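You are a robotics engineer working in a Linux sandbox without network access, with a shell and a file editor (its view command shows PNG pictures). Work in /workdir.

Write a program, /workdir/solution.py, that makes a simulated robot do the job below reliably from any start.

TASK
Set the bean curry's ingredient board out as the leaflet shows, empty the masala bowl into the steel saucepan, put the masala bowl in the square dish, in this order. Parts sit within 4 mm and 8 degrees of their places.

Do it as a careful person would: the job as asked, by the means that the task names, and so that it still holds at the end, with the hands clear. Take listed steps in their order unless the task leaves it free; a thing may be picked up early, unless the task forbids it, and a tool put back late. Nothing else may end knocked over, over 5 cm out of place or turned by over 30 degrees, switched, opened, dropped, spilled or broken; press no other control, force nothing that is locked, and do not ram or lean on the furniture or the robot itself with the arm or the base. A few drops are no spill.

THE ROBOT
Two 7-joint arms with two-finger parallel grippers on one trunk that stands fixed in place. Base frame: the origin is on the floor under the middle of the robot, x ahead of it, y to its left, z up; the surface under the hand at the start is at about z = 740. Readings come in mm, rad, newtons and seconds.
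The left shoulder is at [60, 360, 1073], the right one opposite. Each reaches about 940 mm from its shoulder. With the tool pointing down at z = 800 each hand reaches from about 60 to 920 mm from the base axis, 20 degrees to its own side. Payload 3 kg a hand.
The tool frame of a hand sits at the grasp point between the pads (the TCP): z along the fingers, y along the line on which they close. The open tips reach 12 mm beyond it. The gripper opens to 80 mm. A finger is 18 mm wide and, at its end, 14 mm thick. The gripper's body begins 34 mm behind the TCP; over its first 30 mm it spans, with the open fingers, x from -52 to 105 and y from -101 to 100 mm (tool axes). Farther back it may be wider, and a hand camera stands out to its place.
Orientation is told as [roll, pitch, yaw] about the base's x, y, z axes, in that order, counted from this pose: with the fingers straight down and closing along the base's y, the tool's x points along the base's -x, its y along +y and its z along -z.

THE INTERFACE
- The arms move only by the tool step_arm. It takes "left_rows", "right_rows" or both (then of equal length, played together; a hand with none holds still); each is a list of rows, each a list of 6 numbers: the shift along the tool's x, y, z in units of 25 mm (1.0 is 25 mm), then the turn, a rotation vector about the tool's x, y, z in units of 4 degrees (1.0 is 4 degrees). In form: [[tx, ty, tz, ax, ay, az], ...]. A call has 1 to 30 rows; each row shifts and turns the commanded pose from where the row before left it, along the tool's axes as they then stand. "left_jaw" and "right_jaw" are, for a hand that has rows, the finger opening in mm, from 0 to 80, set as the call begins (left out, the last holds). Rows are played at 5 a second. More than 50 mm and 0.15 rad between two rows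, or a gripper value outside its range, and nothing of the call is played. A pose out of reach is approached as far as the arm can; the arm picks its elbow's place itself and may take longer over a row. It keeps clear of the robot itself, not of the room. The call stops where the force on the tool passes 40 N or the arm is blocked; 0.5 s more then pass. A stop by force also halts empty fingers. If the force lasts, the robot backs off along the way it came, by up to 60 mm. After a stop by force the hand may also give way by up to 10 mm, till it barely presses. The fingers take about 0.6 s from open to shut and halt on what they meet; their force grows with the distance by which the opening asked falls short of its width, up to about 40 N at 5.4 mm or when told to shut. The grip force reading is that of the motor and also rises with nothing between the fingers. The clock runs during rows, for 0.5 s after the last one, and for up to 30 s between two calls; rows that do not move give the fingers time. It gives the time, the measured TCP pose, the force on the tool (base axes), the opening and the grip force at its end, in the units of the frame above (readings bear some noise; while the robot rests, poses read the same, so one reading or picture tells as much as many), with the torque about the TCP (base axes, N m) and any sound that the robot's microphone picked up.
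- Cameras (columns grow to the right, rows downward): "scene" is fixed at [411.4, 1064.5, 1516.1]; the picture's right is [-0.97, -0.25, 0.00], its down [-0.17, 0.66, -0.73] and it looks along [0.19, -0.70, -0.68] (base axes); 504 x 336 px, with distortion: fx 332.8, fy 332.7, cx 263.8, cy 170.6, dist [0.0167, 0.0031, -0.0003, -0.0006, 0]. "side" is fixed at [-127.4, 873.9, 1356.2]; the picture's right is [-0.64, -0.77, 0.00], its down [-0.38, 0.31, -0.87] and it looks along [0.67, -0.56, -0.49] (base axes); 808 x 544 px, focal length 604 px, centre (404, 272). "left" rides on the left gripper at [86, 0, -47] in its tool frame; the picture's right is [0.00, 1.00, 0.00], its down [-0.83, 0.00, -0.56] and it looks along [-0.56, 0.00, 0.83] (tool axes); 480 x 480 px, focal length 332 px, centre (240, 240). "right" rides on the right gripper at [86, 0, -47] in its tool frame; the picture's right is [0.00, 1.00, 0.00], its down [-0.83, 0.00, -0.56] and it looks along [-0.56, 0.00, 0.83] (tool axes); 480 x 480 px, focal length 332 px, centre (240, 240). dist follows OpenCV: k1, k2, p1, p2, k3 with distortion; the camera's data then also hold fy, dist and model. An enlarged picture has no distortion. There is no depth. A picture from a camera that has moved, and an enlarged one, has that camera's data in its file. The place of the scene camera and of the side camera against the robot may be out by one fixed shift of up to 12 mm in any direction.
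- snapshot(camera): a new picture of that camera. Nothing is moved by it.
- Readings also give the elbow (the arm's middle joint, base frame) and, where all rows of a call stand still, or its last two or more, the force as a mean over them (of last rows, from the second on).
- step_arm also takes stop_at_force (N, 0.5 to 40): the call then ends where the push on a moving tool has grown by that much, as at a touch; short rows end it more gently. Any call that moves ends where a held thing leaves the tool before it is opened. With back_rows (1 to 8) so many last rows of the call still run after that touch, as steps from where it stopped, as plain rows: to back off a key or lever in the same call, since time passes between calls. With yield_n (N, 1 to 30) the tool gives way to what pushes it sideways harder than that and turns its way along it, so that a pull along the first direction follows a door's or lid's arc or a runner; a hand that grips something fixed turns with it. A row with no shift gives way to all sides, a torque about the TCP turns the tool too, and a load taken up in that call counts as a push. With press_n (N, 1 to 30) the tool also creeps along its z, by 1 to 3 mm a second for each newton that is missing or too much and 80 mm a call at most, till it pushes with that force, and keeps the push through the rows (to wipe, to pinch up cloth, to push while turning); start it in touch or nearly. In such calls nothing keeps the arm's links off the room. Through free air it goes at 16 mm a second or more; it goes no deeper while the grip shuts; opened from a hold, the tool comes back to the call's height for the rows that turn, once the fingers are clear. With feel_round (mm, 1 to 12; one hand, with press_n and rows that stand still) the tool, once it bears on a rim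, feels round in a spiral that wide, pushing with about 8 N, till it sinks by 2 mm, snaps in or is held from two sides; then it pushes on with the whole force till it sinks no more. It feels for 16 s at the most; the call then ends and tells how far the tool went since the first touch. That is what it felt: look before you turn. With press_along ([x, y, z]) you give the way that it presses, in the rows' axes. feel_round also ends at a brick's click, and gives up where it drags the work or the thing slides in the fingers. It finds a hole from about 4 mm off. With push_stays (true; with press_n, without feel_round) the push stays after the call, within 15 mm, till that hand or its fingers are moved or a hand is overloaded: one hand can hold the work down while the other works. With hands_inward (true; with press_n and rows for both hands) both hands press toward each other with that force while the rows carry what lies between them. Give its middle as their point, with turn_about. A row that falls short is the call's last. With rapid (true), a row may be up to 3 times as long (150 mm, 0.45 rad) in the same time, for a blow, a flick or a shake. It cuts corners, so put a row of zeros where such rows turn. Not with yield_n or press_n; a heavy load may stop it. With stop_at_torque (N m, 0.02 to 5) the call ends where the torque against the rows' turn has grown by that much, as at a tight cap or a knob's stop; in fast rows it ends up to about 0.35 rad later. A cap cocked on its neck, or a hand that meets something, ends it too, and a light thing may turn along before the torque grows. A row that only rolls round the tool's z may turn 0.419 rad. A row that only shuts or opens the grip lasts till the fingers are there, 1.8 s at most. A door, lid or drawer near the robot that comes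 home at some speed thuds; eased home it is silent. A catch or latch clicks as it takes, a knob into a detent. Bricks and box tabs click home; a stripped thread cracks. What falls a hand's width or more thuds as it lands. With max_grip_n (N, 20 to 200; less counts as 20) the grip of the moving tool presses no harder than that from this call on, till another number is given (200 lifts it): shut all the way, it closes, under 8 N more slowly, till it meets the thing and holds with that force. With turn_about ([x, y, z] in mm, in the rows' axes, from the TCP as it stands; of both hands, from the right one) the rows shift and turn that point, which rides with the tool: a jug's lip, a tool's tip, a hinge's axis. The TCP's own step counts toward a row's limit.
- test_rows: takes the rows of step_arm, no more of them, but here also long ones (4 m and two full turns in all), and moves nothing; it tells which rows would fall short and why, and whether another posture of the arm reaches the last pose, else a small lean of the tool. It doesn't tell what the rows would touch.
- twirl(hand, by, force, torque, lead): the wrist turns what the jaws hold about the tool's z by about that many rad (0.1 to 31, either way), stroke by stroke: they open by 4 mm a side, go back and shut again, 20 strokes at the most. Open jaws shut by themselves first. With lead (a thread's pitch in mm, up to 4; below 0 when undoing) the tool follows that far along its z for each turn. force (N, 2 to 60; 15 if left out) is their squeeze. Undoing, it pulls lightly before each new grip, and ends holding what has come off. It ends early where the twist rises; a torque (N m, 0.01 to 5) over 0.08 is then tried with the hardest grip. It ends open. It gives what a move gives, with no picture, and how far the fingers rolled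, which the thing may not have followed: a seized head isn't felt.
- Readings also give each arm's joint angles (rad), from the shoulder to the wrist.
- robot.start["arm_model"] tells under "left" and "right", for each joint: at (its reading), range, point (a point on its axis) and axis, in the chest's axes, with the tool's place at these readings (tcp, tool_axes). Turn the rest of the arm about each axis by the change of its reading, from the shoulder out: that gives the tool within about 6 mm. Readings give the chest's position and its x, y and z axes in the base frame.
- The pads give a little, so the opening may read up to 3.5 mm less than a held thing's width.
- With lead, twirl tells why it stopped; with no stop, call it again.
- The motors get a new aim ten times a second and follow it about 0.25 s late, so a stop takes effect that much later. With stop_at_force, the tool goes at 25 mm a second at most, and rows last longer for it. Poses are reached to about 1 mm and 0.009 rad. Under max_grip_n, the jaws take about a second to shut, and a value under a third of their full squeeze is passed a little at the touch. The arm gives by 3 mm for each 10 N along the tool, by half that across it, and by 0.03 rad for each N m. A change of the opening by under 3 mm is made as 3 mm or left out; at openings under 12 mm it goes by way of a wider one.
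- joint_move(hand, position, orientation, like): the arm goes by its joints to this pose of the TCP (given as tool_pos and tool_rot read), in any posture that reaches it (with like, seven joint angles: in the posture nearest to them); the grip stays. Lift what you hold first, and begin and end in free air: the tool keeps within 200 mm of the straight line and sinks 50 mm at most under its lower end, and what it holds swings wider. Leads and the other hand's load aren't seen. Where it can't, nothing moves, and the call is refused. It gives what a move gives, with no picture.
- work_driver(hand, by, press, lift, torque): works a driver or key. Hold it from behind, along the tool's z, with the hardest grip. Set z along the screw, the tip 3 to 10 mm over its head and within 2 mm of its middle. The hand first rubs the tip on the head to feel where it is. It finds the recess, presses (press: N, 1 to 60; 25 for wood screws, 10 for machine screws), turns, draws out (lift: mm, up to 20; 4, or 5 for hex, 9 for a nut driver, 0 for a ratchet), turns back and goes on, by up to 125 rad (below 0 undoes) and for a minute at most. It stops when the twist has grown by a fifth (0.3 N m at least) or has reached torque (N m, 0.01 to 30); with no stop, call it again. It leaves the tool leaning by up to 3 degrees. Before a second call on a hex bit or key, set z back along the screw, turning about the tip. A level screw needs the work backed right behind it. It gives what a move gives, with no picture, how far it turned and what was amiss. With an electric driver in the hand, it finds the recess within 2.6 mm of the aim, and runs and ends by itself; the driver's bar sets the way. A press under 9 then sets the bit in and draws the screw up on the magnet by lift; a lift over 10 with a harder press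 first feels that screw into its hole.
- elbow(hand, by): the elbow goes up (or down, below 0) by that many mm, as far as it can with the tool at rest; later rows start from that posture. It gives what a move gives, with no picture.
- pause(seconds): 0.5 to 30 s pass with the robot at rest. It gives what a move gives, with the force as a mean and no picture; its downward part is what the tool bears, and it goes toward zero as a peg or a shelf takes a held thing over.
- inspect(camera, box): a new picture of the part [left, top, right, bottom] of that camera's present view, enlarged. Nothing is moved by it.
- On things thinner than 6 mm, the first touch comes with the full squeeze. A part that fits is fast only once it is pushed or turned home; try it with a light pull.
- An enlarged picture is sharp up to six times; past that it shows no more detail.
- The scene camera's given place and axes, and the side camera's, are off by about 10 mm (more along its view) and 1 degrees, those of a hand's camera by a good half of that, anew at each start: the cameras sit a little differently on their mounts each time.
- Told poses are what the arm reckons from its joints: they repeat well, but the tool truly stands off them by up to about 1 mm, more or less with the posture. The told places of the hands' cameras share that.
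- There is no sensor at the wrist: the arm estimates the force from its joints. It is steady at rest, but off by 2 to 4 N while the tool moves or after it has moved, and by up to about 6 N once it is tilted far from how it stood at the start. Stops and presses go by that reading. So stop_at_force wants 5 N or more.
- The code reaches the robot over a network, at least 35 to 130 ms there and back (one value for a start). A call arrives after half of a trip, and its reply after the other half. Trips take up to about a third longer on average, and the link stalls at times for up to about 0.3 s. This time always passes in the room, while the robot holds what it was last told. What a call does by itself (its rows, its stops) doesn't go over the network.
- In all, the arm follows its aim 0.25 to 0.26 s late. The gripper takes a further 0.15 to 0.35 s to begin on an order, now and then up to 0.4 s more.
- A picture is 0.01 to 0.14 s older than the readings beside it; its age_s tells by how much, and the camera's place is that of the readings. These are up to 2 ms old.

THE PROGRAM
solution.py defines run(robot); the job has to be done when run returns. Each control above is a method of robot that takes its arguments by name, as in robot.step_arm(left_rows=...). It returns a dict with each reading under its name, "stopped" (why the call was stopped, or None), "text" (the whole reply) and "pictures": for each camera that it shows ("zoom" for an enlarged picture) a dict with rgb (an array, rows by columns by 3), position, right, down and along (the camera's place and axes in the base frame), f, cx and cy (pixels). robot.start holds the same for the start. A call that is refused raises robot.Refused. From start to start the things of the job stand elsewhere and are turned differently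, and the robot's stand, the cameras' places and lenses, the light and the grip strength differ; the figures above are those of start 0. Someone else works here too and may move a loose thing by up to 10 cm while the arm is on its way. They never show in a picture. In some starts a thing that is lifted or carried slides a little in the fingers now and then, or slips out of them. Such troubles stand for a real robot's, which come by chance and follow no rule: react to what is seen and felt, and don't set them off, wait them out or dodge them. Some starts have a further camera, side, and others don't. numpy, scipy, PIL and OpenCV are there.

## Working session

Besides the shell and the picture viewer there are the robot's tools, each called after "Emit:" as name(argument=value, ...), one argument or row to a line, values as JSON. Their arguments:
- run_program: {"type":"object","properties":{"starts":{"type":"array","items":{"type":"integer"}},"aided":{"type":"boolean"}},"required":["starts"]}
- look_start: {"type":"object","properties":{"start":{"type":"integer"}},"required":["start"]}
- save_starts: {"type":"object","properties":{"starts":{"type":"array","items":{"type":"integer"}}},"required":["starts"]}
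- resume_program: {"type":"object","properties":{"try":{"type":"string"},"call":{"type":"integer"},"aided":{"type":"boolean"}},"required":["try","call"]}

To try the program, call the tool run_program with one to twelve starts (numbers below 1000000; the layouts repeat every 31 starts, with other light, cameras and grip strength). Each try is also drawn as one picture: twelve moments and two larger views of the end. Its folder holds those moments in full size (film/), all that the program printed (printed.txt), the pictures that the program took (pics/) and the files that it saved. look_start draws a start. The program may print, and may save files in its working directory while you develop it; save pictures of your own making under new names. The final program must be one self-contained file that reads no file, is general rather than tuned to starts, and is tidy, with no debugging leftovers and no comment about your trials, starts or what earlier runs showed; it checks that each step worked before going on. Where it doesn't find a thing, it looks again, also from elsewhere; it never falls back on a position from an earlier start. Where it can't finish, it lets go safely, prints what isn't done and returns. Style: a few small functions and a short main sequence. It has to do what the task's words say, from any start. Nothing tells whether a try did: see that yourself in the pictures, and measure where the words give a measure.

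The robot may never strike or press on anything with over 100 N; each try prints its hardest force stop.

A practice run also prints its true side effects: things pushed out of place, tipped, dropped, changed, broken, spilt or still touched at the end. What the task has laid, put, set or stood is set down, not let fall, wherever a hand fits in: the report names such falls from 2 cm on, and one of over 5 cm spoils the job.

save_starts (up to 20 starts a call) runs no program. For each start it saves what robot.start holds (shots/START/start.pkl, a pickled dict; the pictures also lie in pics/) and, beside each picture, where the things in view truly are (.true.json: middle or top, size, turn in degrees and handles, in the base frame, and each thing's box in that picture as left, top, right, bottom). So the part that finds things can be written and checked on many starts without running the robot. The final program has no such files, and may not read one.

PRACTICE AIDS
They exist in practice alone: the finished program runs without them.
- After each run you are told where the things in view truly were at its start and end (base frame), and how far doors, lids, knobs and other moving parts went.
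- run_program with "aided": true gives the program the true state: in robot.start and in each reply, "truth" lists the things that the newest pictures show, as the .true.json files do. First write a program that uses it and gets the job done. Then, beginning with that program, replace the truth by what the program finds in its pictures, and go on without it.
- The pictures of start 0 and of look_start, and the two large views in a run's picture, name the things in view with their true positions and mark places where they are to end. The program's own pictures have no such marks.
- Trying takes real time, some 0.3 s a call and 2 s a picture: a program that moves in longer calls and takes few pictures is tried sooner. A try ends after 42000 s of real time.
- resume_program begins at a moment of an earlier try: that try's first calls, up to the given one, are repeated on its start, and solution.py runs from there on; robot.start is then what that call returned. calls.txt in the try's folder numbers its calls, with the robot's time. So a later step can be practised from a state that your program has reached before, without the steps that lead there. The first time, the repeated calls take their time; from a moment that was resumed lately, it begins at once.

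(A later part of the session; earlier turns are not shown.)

```bash
cd /workdir && cat p6_task.py
```

```text
# ---------------------------------------------------------------- the job

SURVEY = {'left': [(420, 170, 1150, 0, 0), (680, 200, 1130, 0, 12), (680, 520, 1130, 0, 12), (420, 560, 1150, 0, 0)],
          'right': [(420, -80, 1150, 0, 0), (680, -110, 1130, 0, 12), (680, -400, 1130, 0, 12),
                    (420, -400, 1150, 0, 0)]}
FAR_LOOKS = ((35, 340, 34), (-125, 340, 15))         # turn of the wrist, distance and lean
NEAR_LOOKS = ((-125, 215, 5), (-45, 215, 5), (35, 215, 5), (120, 215, 5))
TRIES = 6
PLAY = 2.6                                           # a thing that is farther off may rest on its pocket's rim
DRIFT = {'spoon': 5, 'dish': 8, 'bowl': 9, 'pan': 16}    # more than this between two looks: it was moved


class Cook:
    """What is known of the table, and the steps of the job."""

    def __init__(self, robot):
        self.arms = {hand: Arm(robot, hand) for hand in SHOULDER}
        self.arm = self.arms['right']
        self.world, self.views = {}, {}
        self.seated, self.face_down, self.emptied = [], None, False
        self.load = self.hold = self.width = self.origin = None
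        self.plan, self.failed = (None, None), []

    # Getting about

    def park(self):
        """Take the empty hand aside, and its arm back to a plain posture."""
        try:
            self.travel(PARK[self.arm.hand], 80)
        except Trouble:
            self.arm.rise(200)
        if self.arm.wound_up():
            self.arm.unwind()

    def use(self, hand):
        """Go on with this hand; the other one waits aside."""
        if self.arm.hand != hand or self.arm.wound_up():
            self.park()
            self.arm = self.arms[hand]

    def bias(self, hand, holds):
        """A cost for changing hands, and for holds like those that have failed in this step."""
        again = [abs(wrapped(holds[:, 3] - hold[3])) < 35 for other, hold in self.failed if other == hand]
        return 3 * (hand != self.arm.hand) + 6 * sum(again)

    def load_points(self, hand_pose):
        """The hull of what is carried, with the hand at this pose."""
        lean = np.r_[0, 0, 0, self.hold[3:]]
        return placed((body(self.load) - self.hold[:3]) @ axes(lean), hand_pose)

    def hull(self):
        hand = hand_points(self.arm.read('opening') if self.load else 80)
        return np.vstack([hand, self.load_points(np.zeros(5))]) if self.load else hand

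    def travel(self, pose, jaw=None):
        arm, world = self.arm, without(self.world, self.load)
        ways = routes(arm.hand, arm.pose(), unwound(arm.hand, pose), self.hull(), world)
        way = next(filter(arm.reaches, ways), None)
        if way is None:
            arm.stuck = True
            raise Trouble(f'there is no way for the {arm.hand} arm')
        arm.move(way, jaw)
        if self.load:
            self.check_grip()

    # Looking

    def survey(self, missed=None):
        """Look over the whole table with both hands and find everything that is not yet set out."""
        for hand in ('left', 'right'):
            self.use(hand)
            self.views[hand] = []
            for pose in SURVEY[hand]:
                self.travel(pose, 80)
                self.views[hand].append(self.arm.look())
        if 'board' not in self.world:
            self.calibrate()
        self.find_leaflet()
        self.world.update(find_all(self.all_views(), self.world, self.known(), missed))
        for view in self.all_views():                          # what is set out will leave bare table behind
            view.tint *= view.without({name: self.world[name] for name in PLACES}, 12).free

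    def known(self):
        """The things that are no longer sought by their colours."""
        return self.seated + ['bowl'] * self.emptied

    def all_views(self):
        return [view.correct(self.arms[hand].flaws) for hand in self.views for view in self.views[hand]]

    def find_leaflet(self):
        self.world['leaflet'] = find_large('leaflet', self.all_views(), ANYWHERE['leaflet'])

    def calibrate(self):
        """Measure the board, and by it each arm's flaws."""
        self.find_leaflet()                                    # to keep clear of it
        board = find_large('board', self.all_views(), ANYWHERE['board'])
        for hand in ('right', 'left'):
            self.use(hand)
            out, views = board[:2] - SHOULDER[hand][:2], list(self.views[hand])
            target = np.r_[board[:2] - out * max(0, 1 - 620 / np.linalg.norm(out)), TABLE + BOARD_TOP]
            middle = np.degrees(np.arctan2(out[1], out[0])) + WRIST_MIDDLE[hand]
            for turn, distance, lean in FAR_LOOKS + NEAR_LOOKS:
                yaw = middle + turn * np.sign(WRIST_MIDDLE[hand])
                self.travel(look_pose(hand, target, self.world, distance, yaw, lean, 1 / 8)[0])
                views.append(self.arm.look())
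            far = views[:-len(NEAR_LOOKS)]
            fits = [fit_board(far, board + [0, 0, 0, flip, 0], WIDE_WINDOWS, WITH_MOUNT) for flip in (0, 180)]
            board, flaws, _ = max(fits, key=lambda fit: fit[2])
            board, flaws, support = fit_board(views, board, WINDOWS, WITH_MOUNT, flaws)
            if support < .97:
                board, flaws, support = fit_board(views, board, WINDOWS, WITH_JOINTS, flaws)
            self.arm.flaws = flaws
            if support < .6:
                raise Trouble('the board was not made out')
        self.world['board'] = board

    def measure_board(self, views):
        """Follow the board, which slides easily; gives whether its edges were found."""
        views = [view.without(without(self.world, self.load)) for view in views]
        free = SIDEWAYS if self.load == 'spoon' else FLAT      # the slot is then seen end-on
        for windows in (WINDOWS, WIDE_WINDOWS):
            board, _, support = fit_board(views, self.world['board'], windows, free)
            if support > .55:
                self.move_board(board)
                return True

    def move_board(self, board):
        self.world['board'] = board
        self.world.update({name: place_of(name, board) for name in self.seated})

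    def find_board_again(self):
        """Look at the whole board from high up, after it was not where it had been."""
        old, views = self.world['board'], []
        for turn in (-50, 50):
            yaw = self.arm.pose()[3] + turn
            self.travel(look_pose(self.arm.hand, old[:3], self.world, 420, yaw, 15, 1 / 8)[0], 80)
            views.append(self.look())
        steps = range(-105, 106, 15)
        guess = find_large('board', views, old + grid(steps, steps, [0], range(-30, 31, 10), [0]))
        for board in (guess, old):
            self.move_board(board)
            if self.measure_board(views):
                return

    def look(self):
        """A picture from the working hand, less what it holds."""
        view = self.arm.look()
        if self.load:
            view.hide(self.load_points(self.arm.pose()).reshape(-1, 16, 3))
        return view

    def sight(self, name, view):
        return (sight_glass if name == 'bowl' and self.emptied else sight)(name, view, self.world)

    def look_at(self, name, lean, turn):
        """One close look from above; gives the thing's pose, or None."""
        target = shifted(self.world[name], z=90 if name == 'pan' else 30)[:3]
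        looks = {hand: look_pose(hand, target, self.world, 240, arm.pose()[3] + turn, lean,
                                 1 / 10 if turn else 1 / 60)
                 for hand, arm in self.arms.items()}
        hand = min(looks, key=lambda hand: looks[hand][1] + 3 * (hand != self.arm.hand))
        if looks[hand][1] > BLOCKED:
            return None
        self.use(hand)
        self.travel(looks[hand][0], 80)
        view = self.arm.look()
        pose = self.sight(name, view)
        if pose is not None and name == 'jug' and not pose[4]:
            pose, margin = jug_turn(self.arm.zoom(view, shifted(pose, z=60)[:3], 65), pose)
            pose = pose if margin > .25 else None
        astride = pose is not None and name == 'spoon' and touches_board(name, pose, self.world['board'])
        if pose is not None and name == 'spoon' and not astride:
            rim = rim_light(self.arm.zoom(view, shifted(pose, 91, z=10)[:3], 45), pose)
            self.face_down = name if rim < .03 else None
        self.follow_neighbours(name, view)
        if pose is not None:
            self.world[name] = pose
            if over_board(pose, self.world['board']):
                self.measure_board([view])
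            if np.linalg.norm(shifted(pose, z=30)[:2] - target[:2]) < (80 if astride else 30):
                return pose

    def follow_neighbours(self, name, view):
        """Note where other things in full view have gone, if they are no longer at their places."""
        for other in self.world.keys() & SOLID.keys() - {name, *self.known()}:
            if view.shows(view.project(placed(body(other), self.world[other]))).all():
                if find(other, [view], self.world, near(self.world[other], 20))[1] < .2:
                    pose = self.sight(other, view)
                    self.world[other] = self.world[other] if pose is None else pose

    def locate(self, name):
        """The thing's exact pose: look where it was, then from other sides, then over the whole table."""
        for _ in range(2):
            for lean, turn in ((34, 0), (25, 90), (15, -180)):
                pose = self.look_at(name, lean, turn)
                if pose is not None:
                    return pose
            self.survey(name)
        raise Trouble(f'could not find the {name}')

    def confirm(self, name):
        """Measure the thing once more from where the hand is; it must not have been moved."""
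        old, view = self.world[name], self.look()
        new, _ = best_fit(name, view, self.world, [old], .05) if old[4] else sight_upright(name, view, self.world)
        if new is None or np.linalg.norm((new - old)[:2]) > (20 if old[4] else DRIFT.get(name, 7)):
            raise Trouble(f'no longer see the {name} at the same place')
        trust = .5 if name in ('spoon', 'bowl', 'dish') else 1     # these are now seen at a flat angle
        self.world[name] = old + np.clip(trust * (new - old), -2.5, 2.5) * [1, 1, 0, 0, 0]

    # Handling

    def check_grip(self):
        if self.arm.read('grip_force') < 8 or abs(self.arm.read('opening') - self.width) > 5.5:
            raise Trouble(f'the hand does not hold the {self.load}')

    def pick(self, name, hand, hold):
        def grasp():
            return unwound(hand, holding(grasp_level(name, self.world[name], self.world), hold))

        self.plan = hand, hold
        self.use(hand)
        self.travel(raised(grasp(), 70), approach_opening(name, self.world[name]))
        if name not in self.known() and (name != 'spoon' or self.lies_plain(name)):
            self.confirm(name)                       # bare glass and a stray spoon show only from above
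        self.arm.move(line(self.arm.pose(), raised(grasp(), 55)))
        self.arm.follow(line(self.arm.pose(), grasp()), stop_at_force=6)
        fallen = self.world[name][4] > 0
        if np.linalg.norm((self.arm.pose() - grasp())[:3]) > (13 if fallen else 4):
            raise Trouble(f'the hand did not get down round the {name}')
        self.arm.set_jaw(GRIP[name][1] - (14 if fallen else 8))
        self.load, self.origin = name, self.world[name]
        self.width = self.arm.read('opening') if fallen else GRIP[name][1]
        self.hold = hold_of(self.origin, self.arm.pose())
        self.check_grip()
        self.arm.rise(45)
        self.check_grip()

    def spin(self, goal):
        return best_spin(self.load, goal, self.arm.hand, self.hold, self.arm.pose()[3], self.world)

    def hand_over(self, pose, height=0):
        return unwound(self.arm.hand, raised(holding(grasp_level(self.load, pose, self.world), self.hold), height))

    def lower(self, pose):
        """Lower the load to this pose by touch; gives how much too high it stays."""
        target = self.hand_over(pose)
        self.arm.move(line(self.arm.pose(), raised(target, 14), 10))
        self.arm.follow(line(self.arm.pose(), raised(target, 0 if self.load == 'spoon' else -5), 3), stop_at_force=5)
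        self.check_grip()
        return self.arm.pose()[2] - target[2]

    def release(self, pose):
        self.arm.set_jaw(self.arm.read('opening') + 10)
        self.world[self.load], self.load = pose, None
        self.arm.rise(70)

    def set_down(self, pose):
        self.travel(self.hand_over(pose, 25))
        self.lower(pose)
        self.release(pose)

    def seat(self):
        """Put the load into its pocket, easing it in if it lands on the rim."""
        def place():
            return place_of(self.load, self.world['board']) + spin

        views, spin = [], self.spin(place_of(self.load, self.world['board']))
        aside = -40 * (self.load == 'spoon')         # the spoon would hide its slot
        for height in (80, 22):
            self.travel(self.hand_over(shifted(place(), y=aside), height))
            views.append(self.look())
            if not self.measure_board(views):
                raise BoardMoved('the board is no longer where it was')
        seat_level = self.hand_over(place())[2]
        if self.lower(place()) > 3.5 and self.load != 'spoon':
            self.arm.press_down()
            if self.arm.pose()[2] > seat_level + 3.5:
                self.arm.press_down(feel_round=4)
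            if self.arm.pose()[2] > seat_level + 3.5:
                raise Trouble(f'could not get the {self.load} into the pocket')
        self.release(place())

    def let_go(self):
        """Put back what is held, or else open the hand, and get clear."""
        if self.load and self.arm.read('grip_force') > 8:
            try:
                self.arm.rise(20)
                return self.set_down(self.origin)
            except Trouble:
                pose = self.arm.pose()
                self.arm.follow(line(pose, raised(pose, TABLE - pose[2]), 5), stop_at_force=5)
        if self.load:
            self.world[self.load][:2] = self.load_points(self.arm.pose()).mean(0)[:2]
            self.arm.set_jaw(self.width + 16)
            self.load = None
        self.arm.rise(70)

    def pass_on(self):
        """Let the other hand take the spoon from the far side, which turns it over."""
        giver, taker, hold = self.arm, self.arms[OTHER[self.arm.hand]], passed_on(self.hold)
        self.travel(meeting(giver.hand, self.hold))
        self.arm, self.load = taker, None
        try:
            self.travel(shifted(meeting(taker.hand, hold), z=70), 40)
            taker.move(line(taker.pose(), meeting(taker.hand, hold)), stop_at_force=8)
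            taker.set_jaw(GRIP['spoon'][1] - 8)
        finally:
            holder, self.arm = (taker, giver) if taker.read('grip_force') > 8 else (giver, taker)
            self.arm.set_jaw(40)
            self.arm.follow(line(self.arm.pose(), shifted(self.arm.pose(), z=70)))
            self.park()
            self.arm, self.load = holder, 'spoon'
        if holder is giver:
            raise Trouble('the other hand did not get hold of the spoon')
        self.hold = hold

    def lies_plain(self, name):
        """Whether the thing rests on the table the right way up."""
        pose, board = self.world[name], self.world['board']
        if name == 'spoon':
            return not (self.face_down or touches_board(name, pose, board))
        return not (pose[4] or over_board(pose, board))

    def take(self, name, hand, hold):
        self.pick(name, hand, hold)
        if name == self.face_down:
            self.pass_on()

    def shift(self, name, goal, later, pouring=False, spare=None):
        """Stand the thing upright on a free spot from which it can go to the goal when the table is as told."""
        spot, (_, hand, hold) = plan_detour(name, goal, self.all_views(), self.world, later, self.bias,
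                                            pouring, name == self.face_down, spare)
        self.take(name, hand, hold)
        self.origin = spot + self.spin(spot)
        self.set_down(self.origin)
        self.locate(name)

    def nudge(self, name):
        """Slide the thing along with the shut fingers."""
        hand, start, step = plan_nudge(name, self.all_views(), self.world)
        self.use(hand)
        self.travel(raised(start, 45), 0)
        touched = self.arm.follow(line(self.arm.pose(), raised(start, -12 * (name == 'spoon')), 4), stop_at_force=5)
        if name == 'spoon' or not touched:
            force = self.arm.bearing() if name == 'spoon' else dict(stop_at_force=10)
            self.arm.follow(line(self.arm.pose(), self.arm.pose() + step, 5), **force)
            self.world[name] = self.world[name] + step
        self.arm.rise(70)

    def make_room(self, name):
        """Get at a thing that no hand can take: move the neighbours that hem it in, or else the thing itself."""
        hull = placed(body(name), self.world[name])
        around = [other for other in PLACES.keys() - {name, *self.seated}
                  if gap(hull, {other: self.world[other]}).min() < 90 and ease(other, self.world) < BLOCKED]
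        if around and ease(name, {other: self.world[other] for other in self.world.keys() - around}) < BLOCKED:
            other = min(around, key=lambda other: ease(name, without(self.world, other)))
            self.locate(other)
            self.shift(other, place_of(other, self.world['board']), self.world, spare=name)
        else:
            self.nudge(name)
        self.locate(name)

    def fetch(self, name, goal, pouring=False):
        """Take the thing so that it can go to the goal, by way of a free spot if need be."""
        for limit in (AWKWARD, BLOCKED, BLOCKED, BLOCKED, BLOCKED):
            pose, passing = self.world[name], name == self.face_down
            cost, hand, hold = next(plan_moves(name, pose, [goal], self.world, self.bias, pouring, passing))
            in_slot = name == 'spoon' and np.linalg.norm((pose - goal)[:2]) + abs(wrapped(pose[3] - goal[3])) < 16
            if cost < limit and (self.lies_plain(name) or in_slot or passing):
                return self.take(name, hand, hold)
            if ease(name, self.world) < BLOCKED:
                self.shift(name, goal, self.world, pouring)
            else:
                self.make_room(name)
        raise Trouble(f'could not bring the {name} within reach')

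    def pour(self):
        """Tip the bowl over the pan, empty it and turn it upright again."""
        arm = self.arm
        for sweep in plan_pour(arm.hand, self.hull(), without(self.world, 'bowl'))[:10]:
            entry = within_reach(arm.hand, np.linspace(sweep[0] - [0, 0, 0, 0, 45], sweep[0], 10))
            self.travel(entry[0])
            if arm.reaches(np.vstack([entry, sweep])):
                break
        else:
            raise Trouble('there is no way to tip the bowl over the pan')
        arm.move(entry)
        try:
            self.confirm('pan')
            self.shake_out(sweep)
        finally:
            if arm.read('grip_force') > 8:
                arm.move(np.vstack([line(arm.pose(), sweep[0]), entry[::-1]]))

    def shake_out(self, sweep):
        """Tip the bowl and shake it until nothing is seen in it; in the end a crumb may stay."""
        stopped, pose = self.arm.follow(sweep), sweep[-1]
        for limit in (.001, .001, .015):
            self.check_grip()
            if stopped:
                self.arm.rise(20)
                pose = self.arm.pose()
            stopped = self.arm.follow(shaking(pose))
            self.check_grip()
            if masala_share(self.arm.look(), self.load_points(self.arm.pose())) < limit:
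                self.emptied = True
                return
        raise Trouble('the masala sticks in the bowl')

    # The steps

    def is_set(self, name):
        off = self.world[name] - place_of(name, self.world['board'])
        limit = PLAY if len(self.failed) < TRIES / 2 else 3.2
        return np.linalg.norm(off[:2]) < limit and not off[4] and (name not in POINTING or abs(wrapped(off[3])) < 5)

    def clear_the_way(self):
        """Bring nearer now whatever the things set out before it would put out of reach."""
        later = dict(self.world)
        for name in PLACES:
            goal = place_of(name, self.world['board'])
            if ease(name, later) > max(AWKWARD / 2, ease(name, self.world) + 5):
                self.locate(name)
                self.shift(name, goal, later)
            later[name] = goal

    def set_out(self, name):
        self.locate(name)
        if not self.is_set(name):
            self.fetch(name, place_of(name, self.world['board']))
            self.seat()
            self.locate(name)
        if not self.is_set(name):
            raise Trouble(f'did not get the {name} to the right place')
        self.seated.append(name)

    def bowl_place(self):
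        return np.r_[self.world['dish'][:2], TABLE + DISH_FLOOR, 0, 0]

    def empty_bowl(self):
        for name in ('pan', 'dish', 'bowl'):
            self.locate(name)
        if self.world['bowl'][4]:
            print('The bowl has fallen over, so masala may be spilt.')
        self.fetch('bowl', self.bowl_place(), pouring=True)
        self.pour()

    def bowl_in_dish(self):
        off = self.locate('bowl') - self.locate('dish')
        return np.linalg.norm(off[:2]) < (3.2 if len(self.failed) < TRIES / 2 else 8)

    def put_bowl_in_dish(self):
        if not self.load:
            if self.bowl_in_dish():
                return
            self.fetch('bowl', self.bowl_place())
        spin = self.spin(self.bowl_place())
        self.travel(self.hand_over(self.bowl_place() + spin, 75))
        self.confirm('dish')
        if abs(self.lower(self.bowl_place() + spin)) > 6:
            raise Trouble('the bowl did not come down on the dish')
        self.release(self.bowl_place() + spin)
        if not self.bowl_in_dish():
            raise Trouble('the bowl is not in the middle of the dish')

    def persist(self, step, *args):
        """Try a step until it works, letting go after each trouble; gives whether it did."""
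        self.failed, last = [], None
        for _ in range(TRIES):
            try:
                if isinstance(last, BoardMoved):
                    self.find_board_again()
                step(*args)
                return True
            except (Trouble, self.arm.robot.Refused) as trouble:
                print(f'Trouble: {trouble}')
                self.failed.append(self.plan)
                self.let_go()
                last = trouble
        return False


def run(robot):
    cook = Cook(robot)
    steps = [('look over the table', cook.survey), ('clear the way', cook.clear_the_way)]
    steps += [(f'set out the {name}', cook.set_out, name) for name in PLACES]
    steps += [('empty the masala bowl', cook.empty_bowl), ('put the bowl in the dish', cook.put_bowl_in_dish)]
    while steps and cook.persist(*steps[0][1:]):
        steps.pop(0)
    cook.persist(cook.park)
    print('Not done: ' + ', '.join(step[0] for step in steps) if steps else 'Done.')
```

```bash
cd /workdir && cat p4_plan.py
```

```text
# ---------------------------------------------------------------- planning

SHOULDER = {'left': np.array([60.0, 360, 1073]), 'right': np.array([60.0, -360, 1073])}
OTHER = {'left': 'right', 'right': 'left'}
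WRIST_MIDDLE = {'left': -45, 'right': 45}            # middle of the wrist's turn, against the arm's heading
LEANS = (0, -10, 10, -20, 20, -28, 28, -36, 36, -45, 45)
LYING_LEANS = (-30, -45, -60, 60, -75, 75, -90, 90, -105, 105, -120, 120, 135, 150)
POURING_LEAN = -35                                   # the hand leans back, so it need not turn far to pour
POURING_ROLL = 125
FINGER_POINTS = 36
AWKWARD = 42                                         # a move that costs more is made by way of a free spot
BLOCKED = 1000                                       # the cost of what can't be done


def hand_points(opening):
    """Points on the hand's hull in the frame of its pose (z up the hand), the fingers first."""
    fingers = [(x, side * (opening / 2 + y), z) for side in (-1, 1) for x in (-9, 0, 9)
               for y, z in ((0, -12), (14, -12), (0, 6), (14, 6), (20, 15), (26, 24))]
    palm = [(x, y, z) for y in np.linspace(-102, 102, 17)
            for x, z in ((0, 34), (-19, 34), (19, 34), (-25, 62), (25, 62), (-30, 100), (30, 100))]
    mounts = [(x, y, z) for y in (-14, 0, 14)
              for x, z in ((52, 45), (35, 45), (52, 83), (-94, 50), (-108, 72), (-72, 62), (-50, 80))]
    return np.vstack([fingers, palm, mounts, ring(48, 110, 12), ring(55, 160, 12), ring(70, 210, 12)])


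def wrist_points(hand):
    """Points on the forearm's end where it may hang under the pouring hand, as the elbow stands."""
    turns = np.radians([72, 90, 110]) * np.sign(WRIST_MIDDLE[hand])
    ball = placed([[0, 0, 50]], grid([0], [0], [0], range(0, 360, 30), range(0, 181, 30)))[:, 0]
    return np.vstack([ball + [119 * np.cos(turn), 119 * np.sin(turn), 207] for turn in turns])


def gap(points, world):
    """Distance of points (..., 3) from the nearest thing; room above a thing counts extra."""
    least = np.full(points.shape[:-1], 1e3)
    for name, pose in world.items():
        x, y, z = np.moveaxis((points - pose[:3]) @ axes(pose), -1, 0)
        if name == 'board':
            parts = [(abs(x) - 180, abs(y) - 122, 3 * (z - BOARD_TOP))]
        elif name == 'leaflet':
            parts = [(abs(x) - 215, z - 268, .57 * z - .82 * y - 4)]
        else:
            parts = [(np.hypot(x - at, y) - radius, 2 * (z - top), -z) for at, radius, top in SOLID[name]
                     if not (at and pose[4])]
        for a, b, c in parts:
            least = np.minimum(least, np.maximum(np.maximum(a, b), c))
    return least


def unwound(hand, poses):
    """The poses, with the yaw counted as the wrist can take it."""
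    poses = np.array(poses, float)
    out = poses[..., :2] - SHOULDER[hand][:2]
    middle = np.degrees(np.arctan2(out[..., 1], out[..., 0])) + WRIST_MIDDLE[hand]
    poses[..., 3] = middle + wrapped(poses[..., 3] - middle)
    return poses


def posture(hand, poses):
    """Distance from shoulder to wrist, the wrist's roll against the arm's heading, and its bend."""
    x, y, z = np.moveaxis(axes(poses), -1, 0)
    arm = poses[:, :3] + 207 * z - SHOULDER[hand]
    out = arm - z * (arm * z).sum(1, keepdims=True)
    out /= np.linalg.norm(out, axis=1, keepdims=True)
    span = np.linalg.norm(arm - 88 * out, axis=1)
    roll = np.degrees(np.arctan2(-(out * y).sum(1), (out * x).sum(1))) * np.sign(WRIST_MIDDLE[hand])
    bend = np.arccos(-(arm * z).sum(1) / span) - np.arccos(np.minimum((span ** 2 + 47600) / (786 * span), 1))
    return span, 45 + wrapped(roll - 45), np.degrees(bend) - 12


def strain(hand, poses):
    """A cost for awkward poses, for those out of reach, and for those where the other arm waits."""
    span, roll, bend = posture(hand, poses)
    cost = sum(np.maximum(excess, 0) for excess in
               ((span - 640) / 8, (320 - span) / 10, (abs(roll - 45) - 110) / 8, (10 - bend) / 2))
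    across = placed([[0, 0, 150]], poses)[:, 0, 1] * -np.sign(SHOULDER[hand][1])
    return cost + BLOCKED * ((span > 712) | (span < 255) | (abs(roll - 45) > 150) | (across > 240))


def within_reach(hand, poses):
    """The poses, drawn toward the shoulder or away from it as far as the arm needs."""
    poses = np.array(poses, float)
    for _ in range(3):
        span, out = posture(hand, poses)[0], poses[:, :2] - SHOULDER[hand][:2]
        poses[:, :2] += out * ((np.clip(span, 260, 705) - span) / np.linalg.norm(out, axis=1))[:, None]
    return poses


def line(start, end, step=30, turn=7):
    """Poses from start (left out) to end, at most a step and a turn apart."""
    change = np.asarray(end) - start
    count = int(np.ceil(max(1, np.linalg.norm(change[:3]) / step, np.linalg.norm(change[3:]) / turn)))
    return np.linspace(start, end, count + 1)[1:]


def chain(corners, step=30, turn=7):
    return np.vstack([line(a, b, step, turn) for a, b in zip(corners, corners[1:])])


def routes(hand, start, end, hull, world):
    """Ways up, across and down that clear everything: the plain one, then higher ones or with the tool upright."""
    low, high = sorted((start[2], end[2]))
    for least, upright in ((high, False), (high + 100, False), (low, True), (high + 100, True)):
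        for z in np.arange(min(least, 1200), 1250, 10):
            over = [raised(pose, max(z - pose[2], 0)) for pose in (start, end)]
            over[1:1] = [pose * [1, 1, 1, 1, 0] for pose in over] * upright
            across = within_reach(hand, np.vstack([over[0], chain(over, 20, 6)]))
            points = placed(hull, across)
            if gap(points, world).min() > 24 and points[..., 2].min() > TABLE + 20:
                break
        yield chain(np.vstack([start, across, end]))


def look_pose(hand, target, world, distance, yaw, lean, yaw_weight):
    """A free pose with the camera on the target, near this yaw and lean; and its cost."""
    poses = grid([0], [0], [0], range(0, 360, 15), (34, 25, 15, 5, -5, -15))
    poses[:, :3] = target - placed([CAMERA + distance * CAMERA_AXES[:, 2]], poses)[:, 0]
    poses = unwound(hand, poses)
    cost = strain(hand, poses) + abs(poses[:, 4] - lean) / 6 + abs(poses[:, 3] - yaw) * yaw_weight
    cost += BLOCKED * (gap(placed(hand_points(80), poses), world).min(1) < 20)
    return poses[cost.argmin()], cost.min()


def holding(pose, holds):
    """The hand's poses for a thing at this pose; a hold is the hand's pose in the upright thing's frame."""
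    holds = np.asarray(holds, float)
    lean = holds[..., 4:] + pose[4] * np.sign(np.cos(np.radians(holds[..., 3:4])))
    return np.concatenate([pose[:3] + holds[..., :3] @ axes(pose).T, pose[3] + holds[..., 3:4], lean], -1)


def in_line(holds):
    """A lying thing that is taken at a slant is turned into line by the closing jaws."""
    return holds + (np.round(holds / 180) * 180 - holds) * [0, 0, 0, 1, 0]


def hold_of(pose, hand_pose):
    """The hold after the jaws have shut, which draws the thing to the middle between them."""
    turn, offset, closing = hand_pose[3] - pose[3], hand_pose[:3] - pose[:3], axes(hand_pose)[:, 1]
    lean = hand_pose[4] - pose[4] * np.sign(np.cos(np.radians(turn)))
    hold = np.r_[(offset - closing * (offset @ closing)) @ axes(pose), turn, lean]
    return in_line(hold) if pose[4] else hold


def approach_opening(name, pose):
    return min(80, 2 * SOLID[name][0][1] + 24 if pose[4] else GRIP[name][1] + 16)


def all_holds(name, pose, pouring=False):
    """Ways to hold a thing, as an array (kinds, ways, 5); the fingers clear its foot, the palm its rim."""
    leans = LYING_LEANS if pose[4] else [POURING_LEAN] if pouring else LEANS
    heights = np.linspace(GRIP[name][0], 15, 3 if pose[4] else 1)
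    spots, turns = (range(-90, 51, 10), (0, 180)) if name == 'spoon' else ([0], range(0, 360, 10))
    holds = np.array([grid(spots, [0], [z], turns, [lean]) for lean in leans for z in heights])
    lean = np.radians(abs(holds[..., 4]))
    holds[..., 2] = np.maximum(holds[..., 2] + np.minimum(10 * lean, 8) * (name == 'jug'),
                               12 * np.cos(lean) + 9 * np.sin(lean) + 2.5)
    return holds


def passed_on(holds):
    """The holds with which the other hand takes the spoon over."""
    return holds + np.where(holds[..., :1] < -20, 65, -65) * [1, 0, 0, 0, 0]


def grasp_level(name, pose, world):
    """The pose that the hand aims for: the fingers fit neither into the spoon's slot nor far under a fallen thing."""
    if name == 'spoon' and over_board(pose, world['board']):
        return raised(pose, TABLE + BOARD_TOP - pose[2])
    return raised(pose, 3 * bool(pose[4]))


def hold_costs(name, pose, holds, world, opening):
    """For each hand, the cost of each hold on the thing at this pose, with the jaws that far open."""
    poses = holding(grasp_level(name, pose, world), holds).reshape(-1, 5)
    slant = abs(np.sin(np.radians(holds[..., 3].ravel()))) * bool(pose[4])
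    cost = abs(poses[:, 4]) / 8 + 20 * slant + RNG.random(len(poses))
    cost += BLOCKED * ((abs(poses[:, 4]) > 62) | (slant > .7))
    if name == 'spoon':
        blind = (holds[..., 3].ravel() > 90) & over_board(pose, world['board'])   # its bowl before the camera
        cost += abs(holds[..., 0].ravel() - 20) / 15 + BLOCKED * blind
    tried = poses[cost < BLOCKED]
    points = placed(hand_points(opening), tried)
    room = np.minimum(gap(points, without(world, name)).min(1), 2 * (points[:, FINGER_POINTS:, 2].min(1) - TABLE - 3))
    own = gap(placed(hand_points(approach_opening(name, pose)), tried), {name: pose}).min(1)
    cost[cost < BLOCKED] += np.maximum(16 - room, 0) ** 2 / 8 + BLOCKED * ((room < 4) | (own < 4))
    return {hand: (cost + np.maximum(strain(hand, poses), strain(hand, raised(poses, 130)))).reshape(holds.shape[:2])
            for hand in SHOULDER}


def pick_costs(name, pose, holds, world):
    return hold_costs(name, pose, holds, world, approach_opening(name, pose))


def put_costs(name, pose, holds, world):
    return hold_costs(name, pose, holds, world, GRIP[name][1] + 9)


def ease(name, world):
    """The cost of the easiest hold on the thing where it stands."""
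    return np.min([*pick_costs(name, world[name], all_holds(name, world[name]), world).values()])


def plan_moves(name, start, goals, world, bias, pouring=False, passing=False):
    """For each goal, the cheapest (cost, hand, hold) that takes the thing there; a round one may arrive at any turn."""
    hands = sorted(SHOULDER, key=lambda hand: np.linalg.norm(world['pan'][:3] - SHOULDER[hand]))[:2 - pouring]
    holds = all_holds(name, start, pouring)
    picks = pick_costs(name, start, holds, world)
    least = np.min([*picks.values()], (0, 2))
    kinds = least <= max(least.min(), BLOCKED)
    for goal in goals:
        arriving = passed_on(holds) if passing else in_line(holds) if goal[4] else holds
        puts, plans = put_costs(name, goal, arriving[kinds], world), []
        for hand in hands:
            for ways, pick, put in zip(holds[kinds], picks[hand][kinds], puts[OTHER[hand] if passing else hand]):
                cost = pick + (put if name in POINTING else put.min()) + bias(hand, ways)
                if pouring:
                    cost += abs(posture(hand, holding(start, ways))[1] - POURING_ROLL) / 20
                plans.append((cost.min(), hand, ways[cost.argmin()]))
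        yield min(plans, key=lambda plan: plan[0])


def best_spin(name, goal, hand, hold, yaw, world):
    """A turn to add to a round thing's goal, so that the hand has room and need not turn far from this yaw."""
    if name in POINTING or goal[4]:
        return np.zeros(5)
    turns = grid([0], [0], [0], range(0, 360, 10), [0])
    swing = abs(unwound(hand, holding(goal, hold + turns))[:, 3] - yaw)
    return turns[(put_costs(name, goal, hold + turns[None], world)[hand] + swing / 80).argmin()]


def free_spots(name, views, world, lean, spare):
    """Poses, upright or lying, on bare table with room all round and far from a thing to spare, the nearest first."""
    turns = world['board'][3] + np.arange(0, 360, 90) if name in POINTING or lean else [world[name][3]]
    poses = grid(range(360, 880, 40), range(-500, 700, 40), [TABLE], turns, [0])
    room, foot = (placed(body(name, margin), [0, 0, 0, 0, lean]) for margin in (22, 12))
    poses = poses[gap(placed(room, poses), without(world, name)).min(1) > 10]
    if spare:
        poses = poses[gap(placed(room, poses), {spare: world[spare]}).min(1) > 70]
    green = [likeness([(point[None], GREEN, 'top')], views, poses) for point in foot * [1, 1, 0]]
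    poses = poses[np.min(green, 0) > .3] + [0, 0, 0, 0, lean]
    return resting(name, poses[np.argsort(np.linalg.norm((poses - world[name])[:, :2], axis=1))], world)


def plan_detour(name, goal, views, world, later, bias, pouring, passing, spare):
    """A free spot from which the thing can later go on to its goal, and the plan that takes it there.

    A fallen thing that can't be stood up from where it lies is first laid down where it can.
    """
    for lean in sorted({0, world[name][4]}):
        spots, options = free_spots(name, views, world, lean, spare), []
        for spot, first in zip(spots, plan_moves(name, world[name], spots, world, bias, passing=passing)):
            if first[0] < BLOCKED:
                onward = np.r_[spot[:2], TABLE, 0, 0] if lean else goal
                total = first[0] + next(plan_moves(name, spot, [onward], later, bias, pouring and not lean))[0]
                options += [(total, spot, first)] * bool(total < BLOCKED)
            if len(options) == 12:
                break
        if options:
            return min(options, key=lambda option: option[0])[1:]
    raise Trouble(f'there is no way to bring the {name} to the goal')


def steps_aside(name, views, world):
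    """Level steps over free table that would bring the thing to where it can be taken, with their costs."""
    pose, others, inside = world[name], without(world, name), table_top(views)
    hull = placed(body(name), pose)
    least_gap, least_inside = min(gap(hull, others).min(), 4) - 1, min(inside(hull).min(), 50) - 15
    for length, turn in grid((20, 40, 70, 100, 140), range(0, 360, 30 if name == 'spoon' else 90)):
        step = length * axes([0, 0, 0, pose[3] + turn, 0])[:, 0]
        swept = hull + np.linspace(0, 1, int(length / 10) + 1)[1:, None, None] * step
        if gap(swept, others).min() > least_gap and inside(swept[-1]).min() > least_inside:
            cost = ease(name, {**world, name: resting(name, pose + [*step, 0, 0], world)})
            if cost < AWKWARD:
                yield step, cost + length / 10


def plan_nudge(name, views, world):
    """A hand and a stroke of its shut fingers, which bear on the spoon from above or push a round thing."""
    pose, options = world[name], [(BLOCKED, None)]
    for step, cost in steps_aside(name, views, world):
        tips, way = placed(grid((-90, -50, -10, 30, 92), [0], [14]), pose), step / np.linalg.norm(step)
        if name != 'spoon':
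            middle = shifted(pose, z=SOLID[name][0][2] / 2 * bool(pose[4]))[:3]
            behind = ((middle - placed(body(name), pose)) @ way).max() + 22
            tips, step = [middle - behind * way + [0, 0, 8]], step + 10 * way
        starts = np.vstack([grid([x], [y], [z], pose[3] + np.arange(0, 360, 15), LEANS) for x, y, z in tips])
        starts[:, :3] = placed([[0, 0, 12]], starts)[:, 0]
        points = placed(hand_points(0), starts)[:, None] + np.linspace(0, 1, 4)[:, None, None] * step
        room = np.minimum(gap(points, without(world, name)), points[..., 2] - TABLE + 3).min((1, 2))
        own = gap(points[:, 0], {name: pose}).min(1) if name != 'spoon' else room
        costs = cost + abs(starts[:, 4]) / 4 + np.maximum(12 - room, 0) + BLOCKED * (np.minimum(room, own) < 3)
        for hand in SHOULDER:
            total = costs + np.max([strain(hand, starts + [*move, 0, 0]) for move in (step, (0, 0, 0), (0, 0, 70))], 0)
            options.append((total.min(), (hand, unwound(hand, starts[total.argmin()]), np.r_[step, 0, 0])))
    plan = min(options, key=lambda option: option[0])[1]
    if plan is None:
        raise Trouble(f'there is no way to get at the {name}')
    return plan


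def meeting(hand, hold):
    """The hand's pose where the spoon, standing on end, is passed from hand to hand."""
    side, along = np.sign(SHOULDER[hand][1]), hold[0] * np.cos(np.radians(hold[3]))
    return np.array([520, side * (hold[2] - 7), 1060 + along, -90 * side, hold[4] - 90])


def shaking(pose):
    """Quick strokes to and fro, then from side to side, which frees what clings at the rim."""
    return np.array([shifted(pose, *np.multiply(stroke, way)) for stroke in ((12, 0, 8), (0, 15, 0))
                     for way in [1, -1] * 5 + [0]])


def plan_pour(hand, hull, world):
    """Sweeps over the pan that tip the bowl from too little to pour to well past level, the best first."""
    options, out = [], world['pan'][:2] - SHOULDER[hand][:2]
    for roll, height in grid(range(95, 160, 10), range(165, 210, 10)):
        yaw = np.degrees(np.arctan2(out[1], out[0])) + roll * np.sign(WRIST_MIDDLE[hand])
        start = shifted(np.r_[world['pan'][:3], yaw, 0], -15, 0, height) + [0, 0, 0, 0, POURING_LEAN + 45]
        sweep = np.vstack([start, line(start, start + [0, 0, 30, 0, 95], turn=3)])
        room = min(gap(placed(hull, np.vstack([sweep, shaking(sweep[-1])])), world).min(),
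                   gap(placed(wrist_points(hand), sweep[-1]), world).min())
        span = posture(hand, sweep)[0].max()
        cost = abs(roll - POURING_ROLL) / 10 + height / 10 + max(22 - room, 0) / 3 + max(span - 680, 0) / 5
        options += [(cost, sweep)] * bool(room > 12)
    return [sweep for _, sweep in sorted(options, key=lambda option: option[0])]
```

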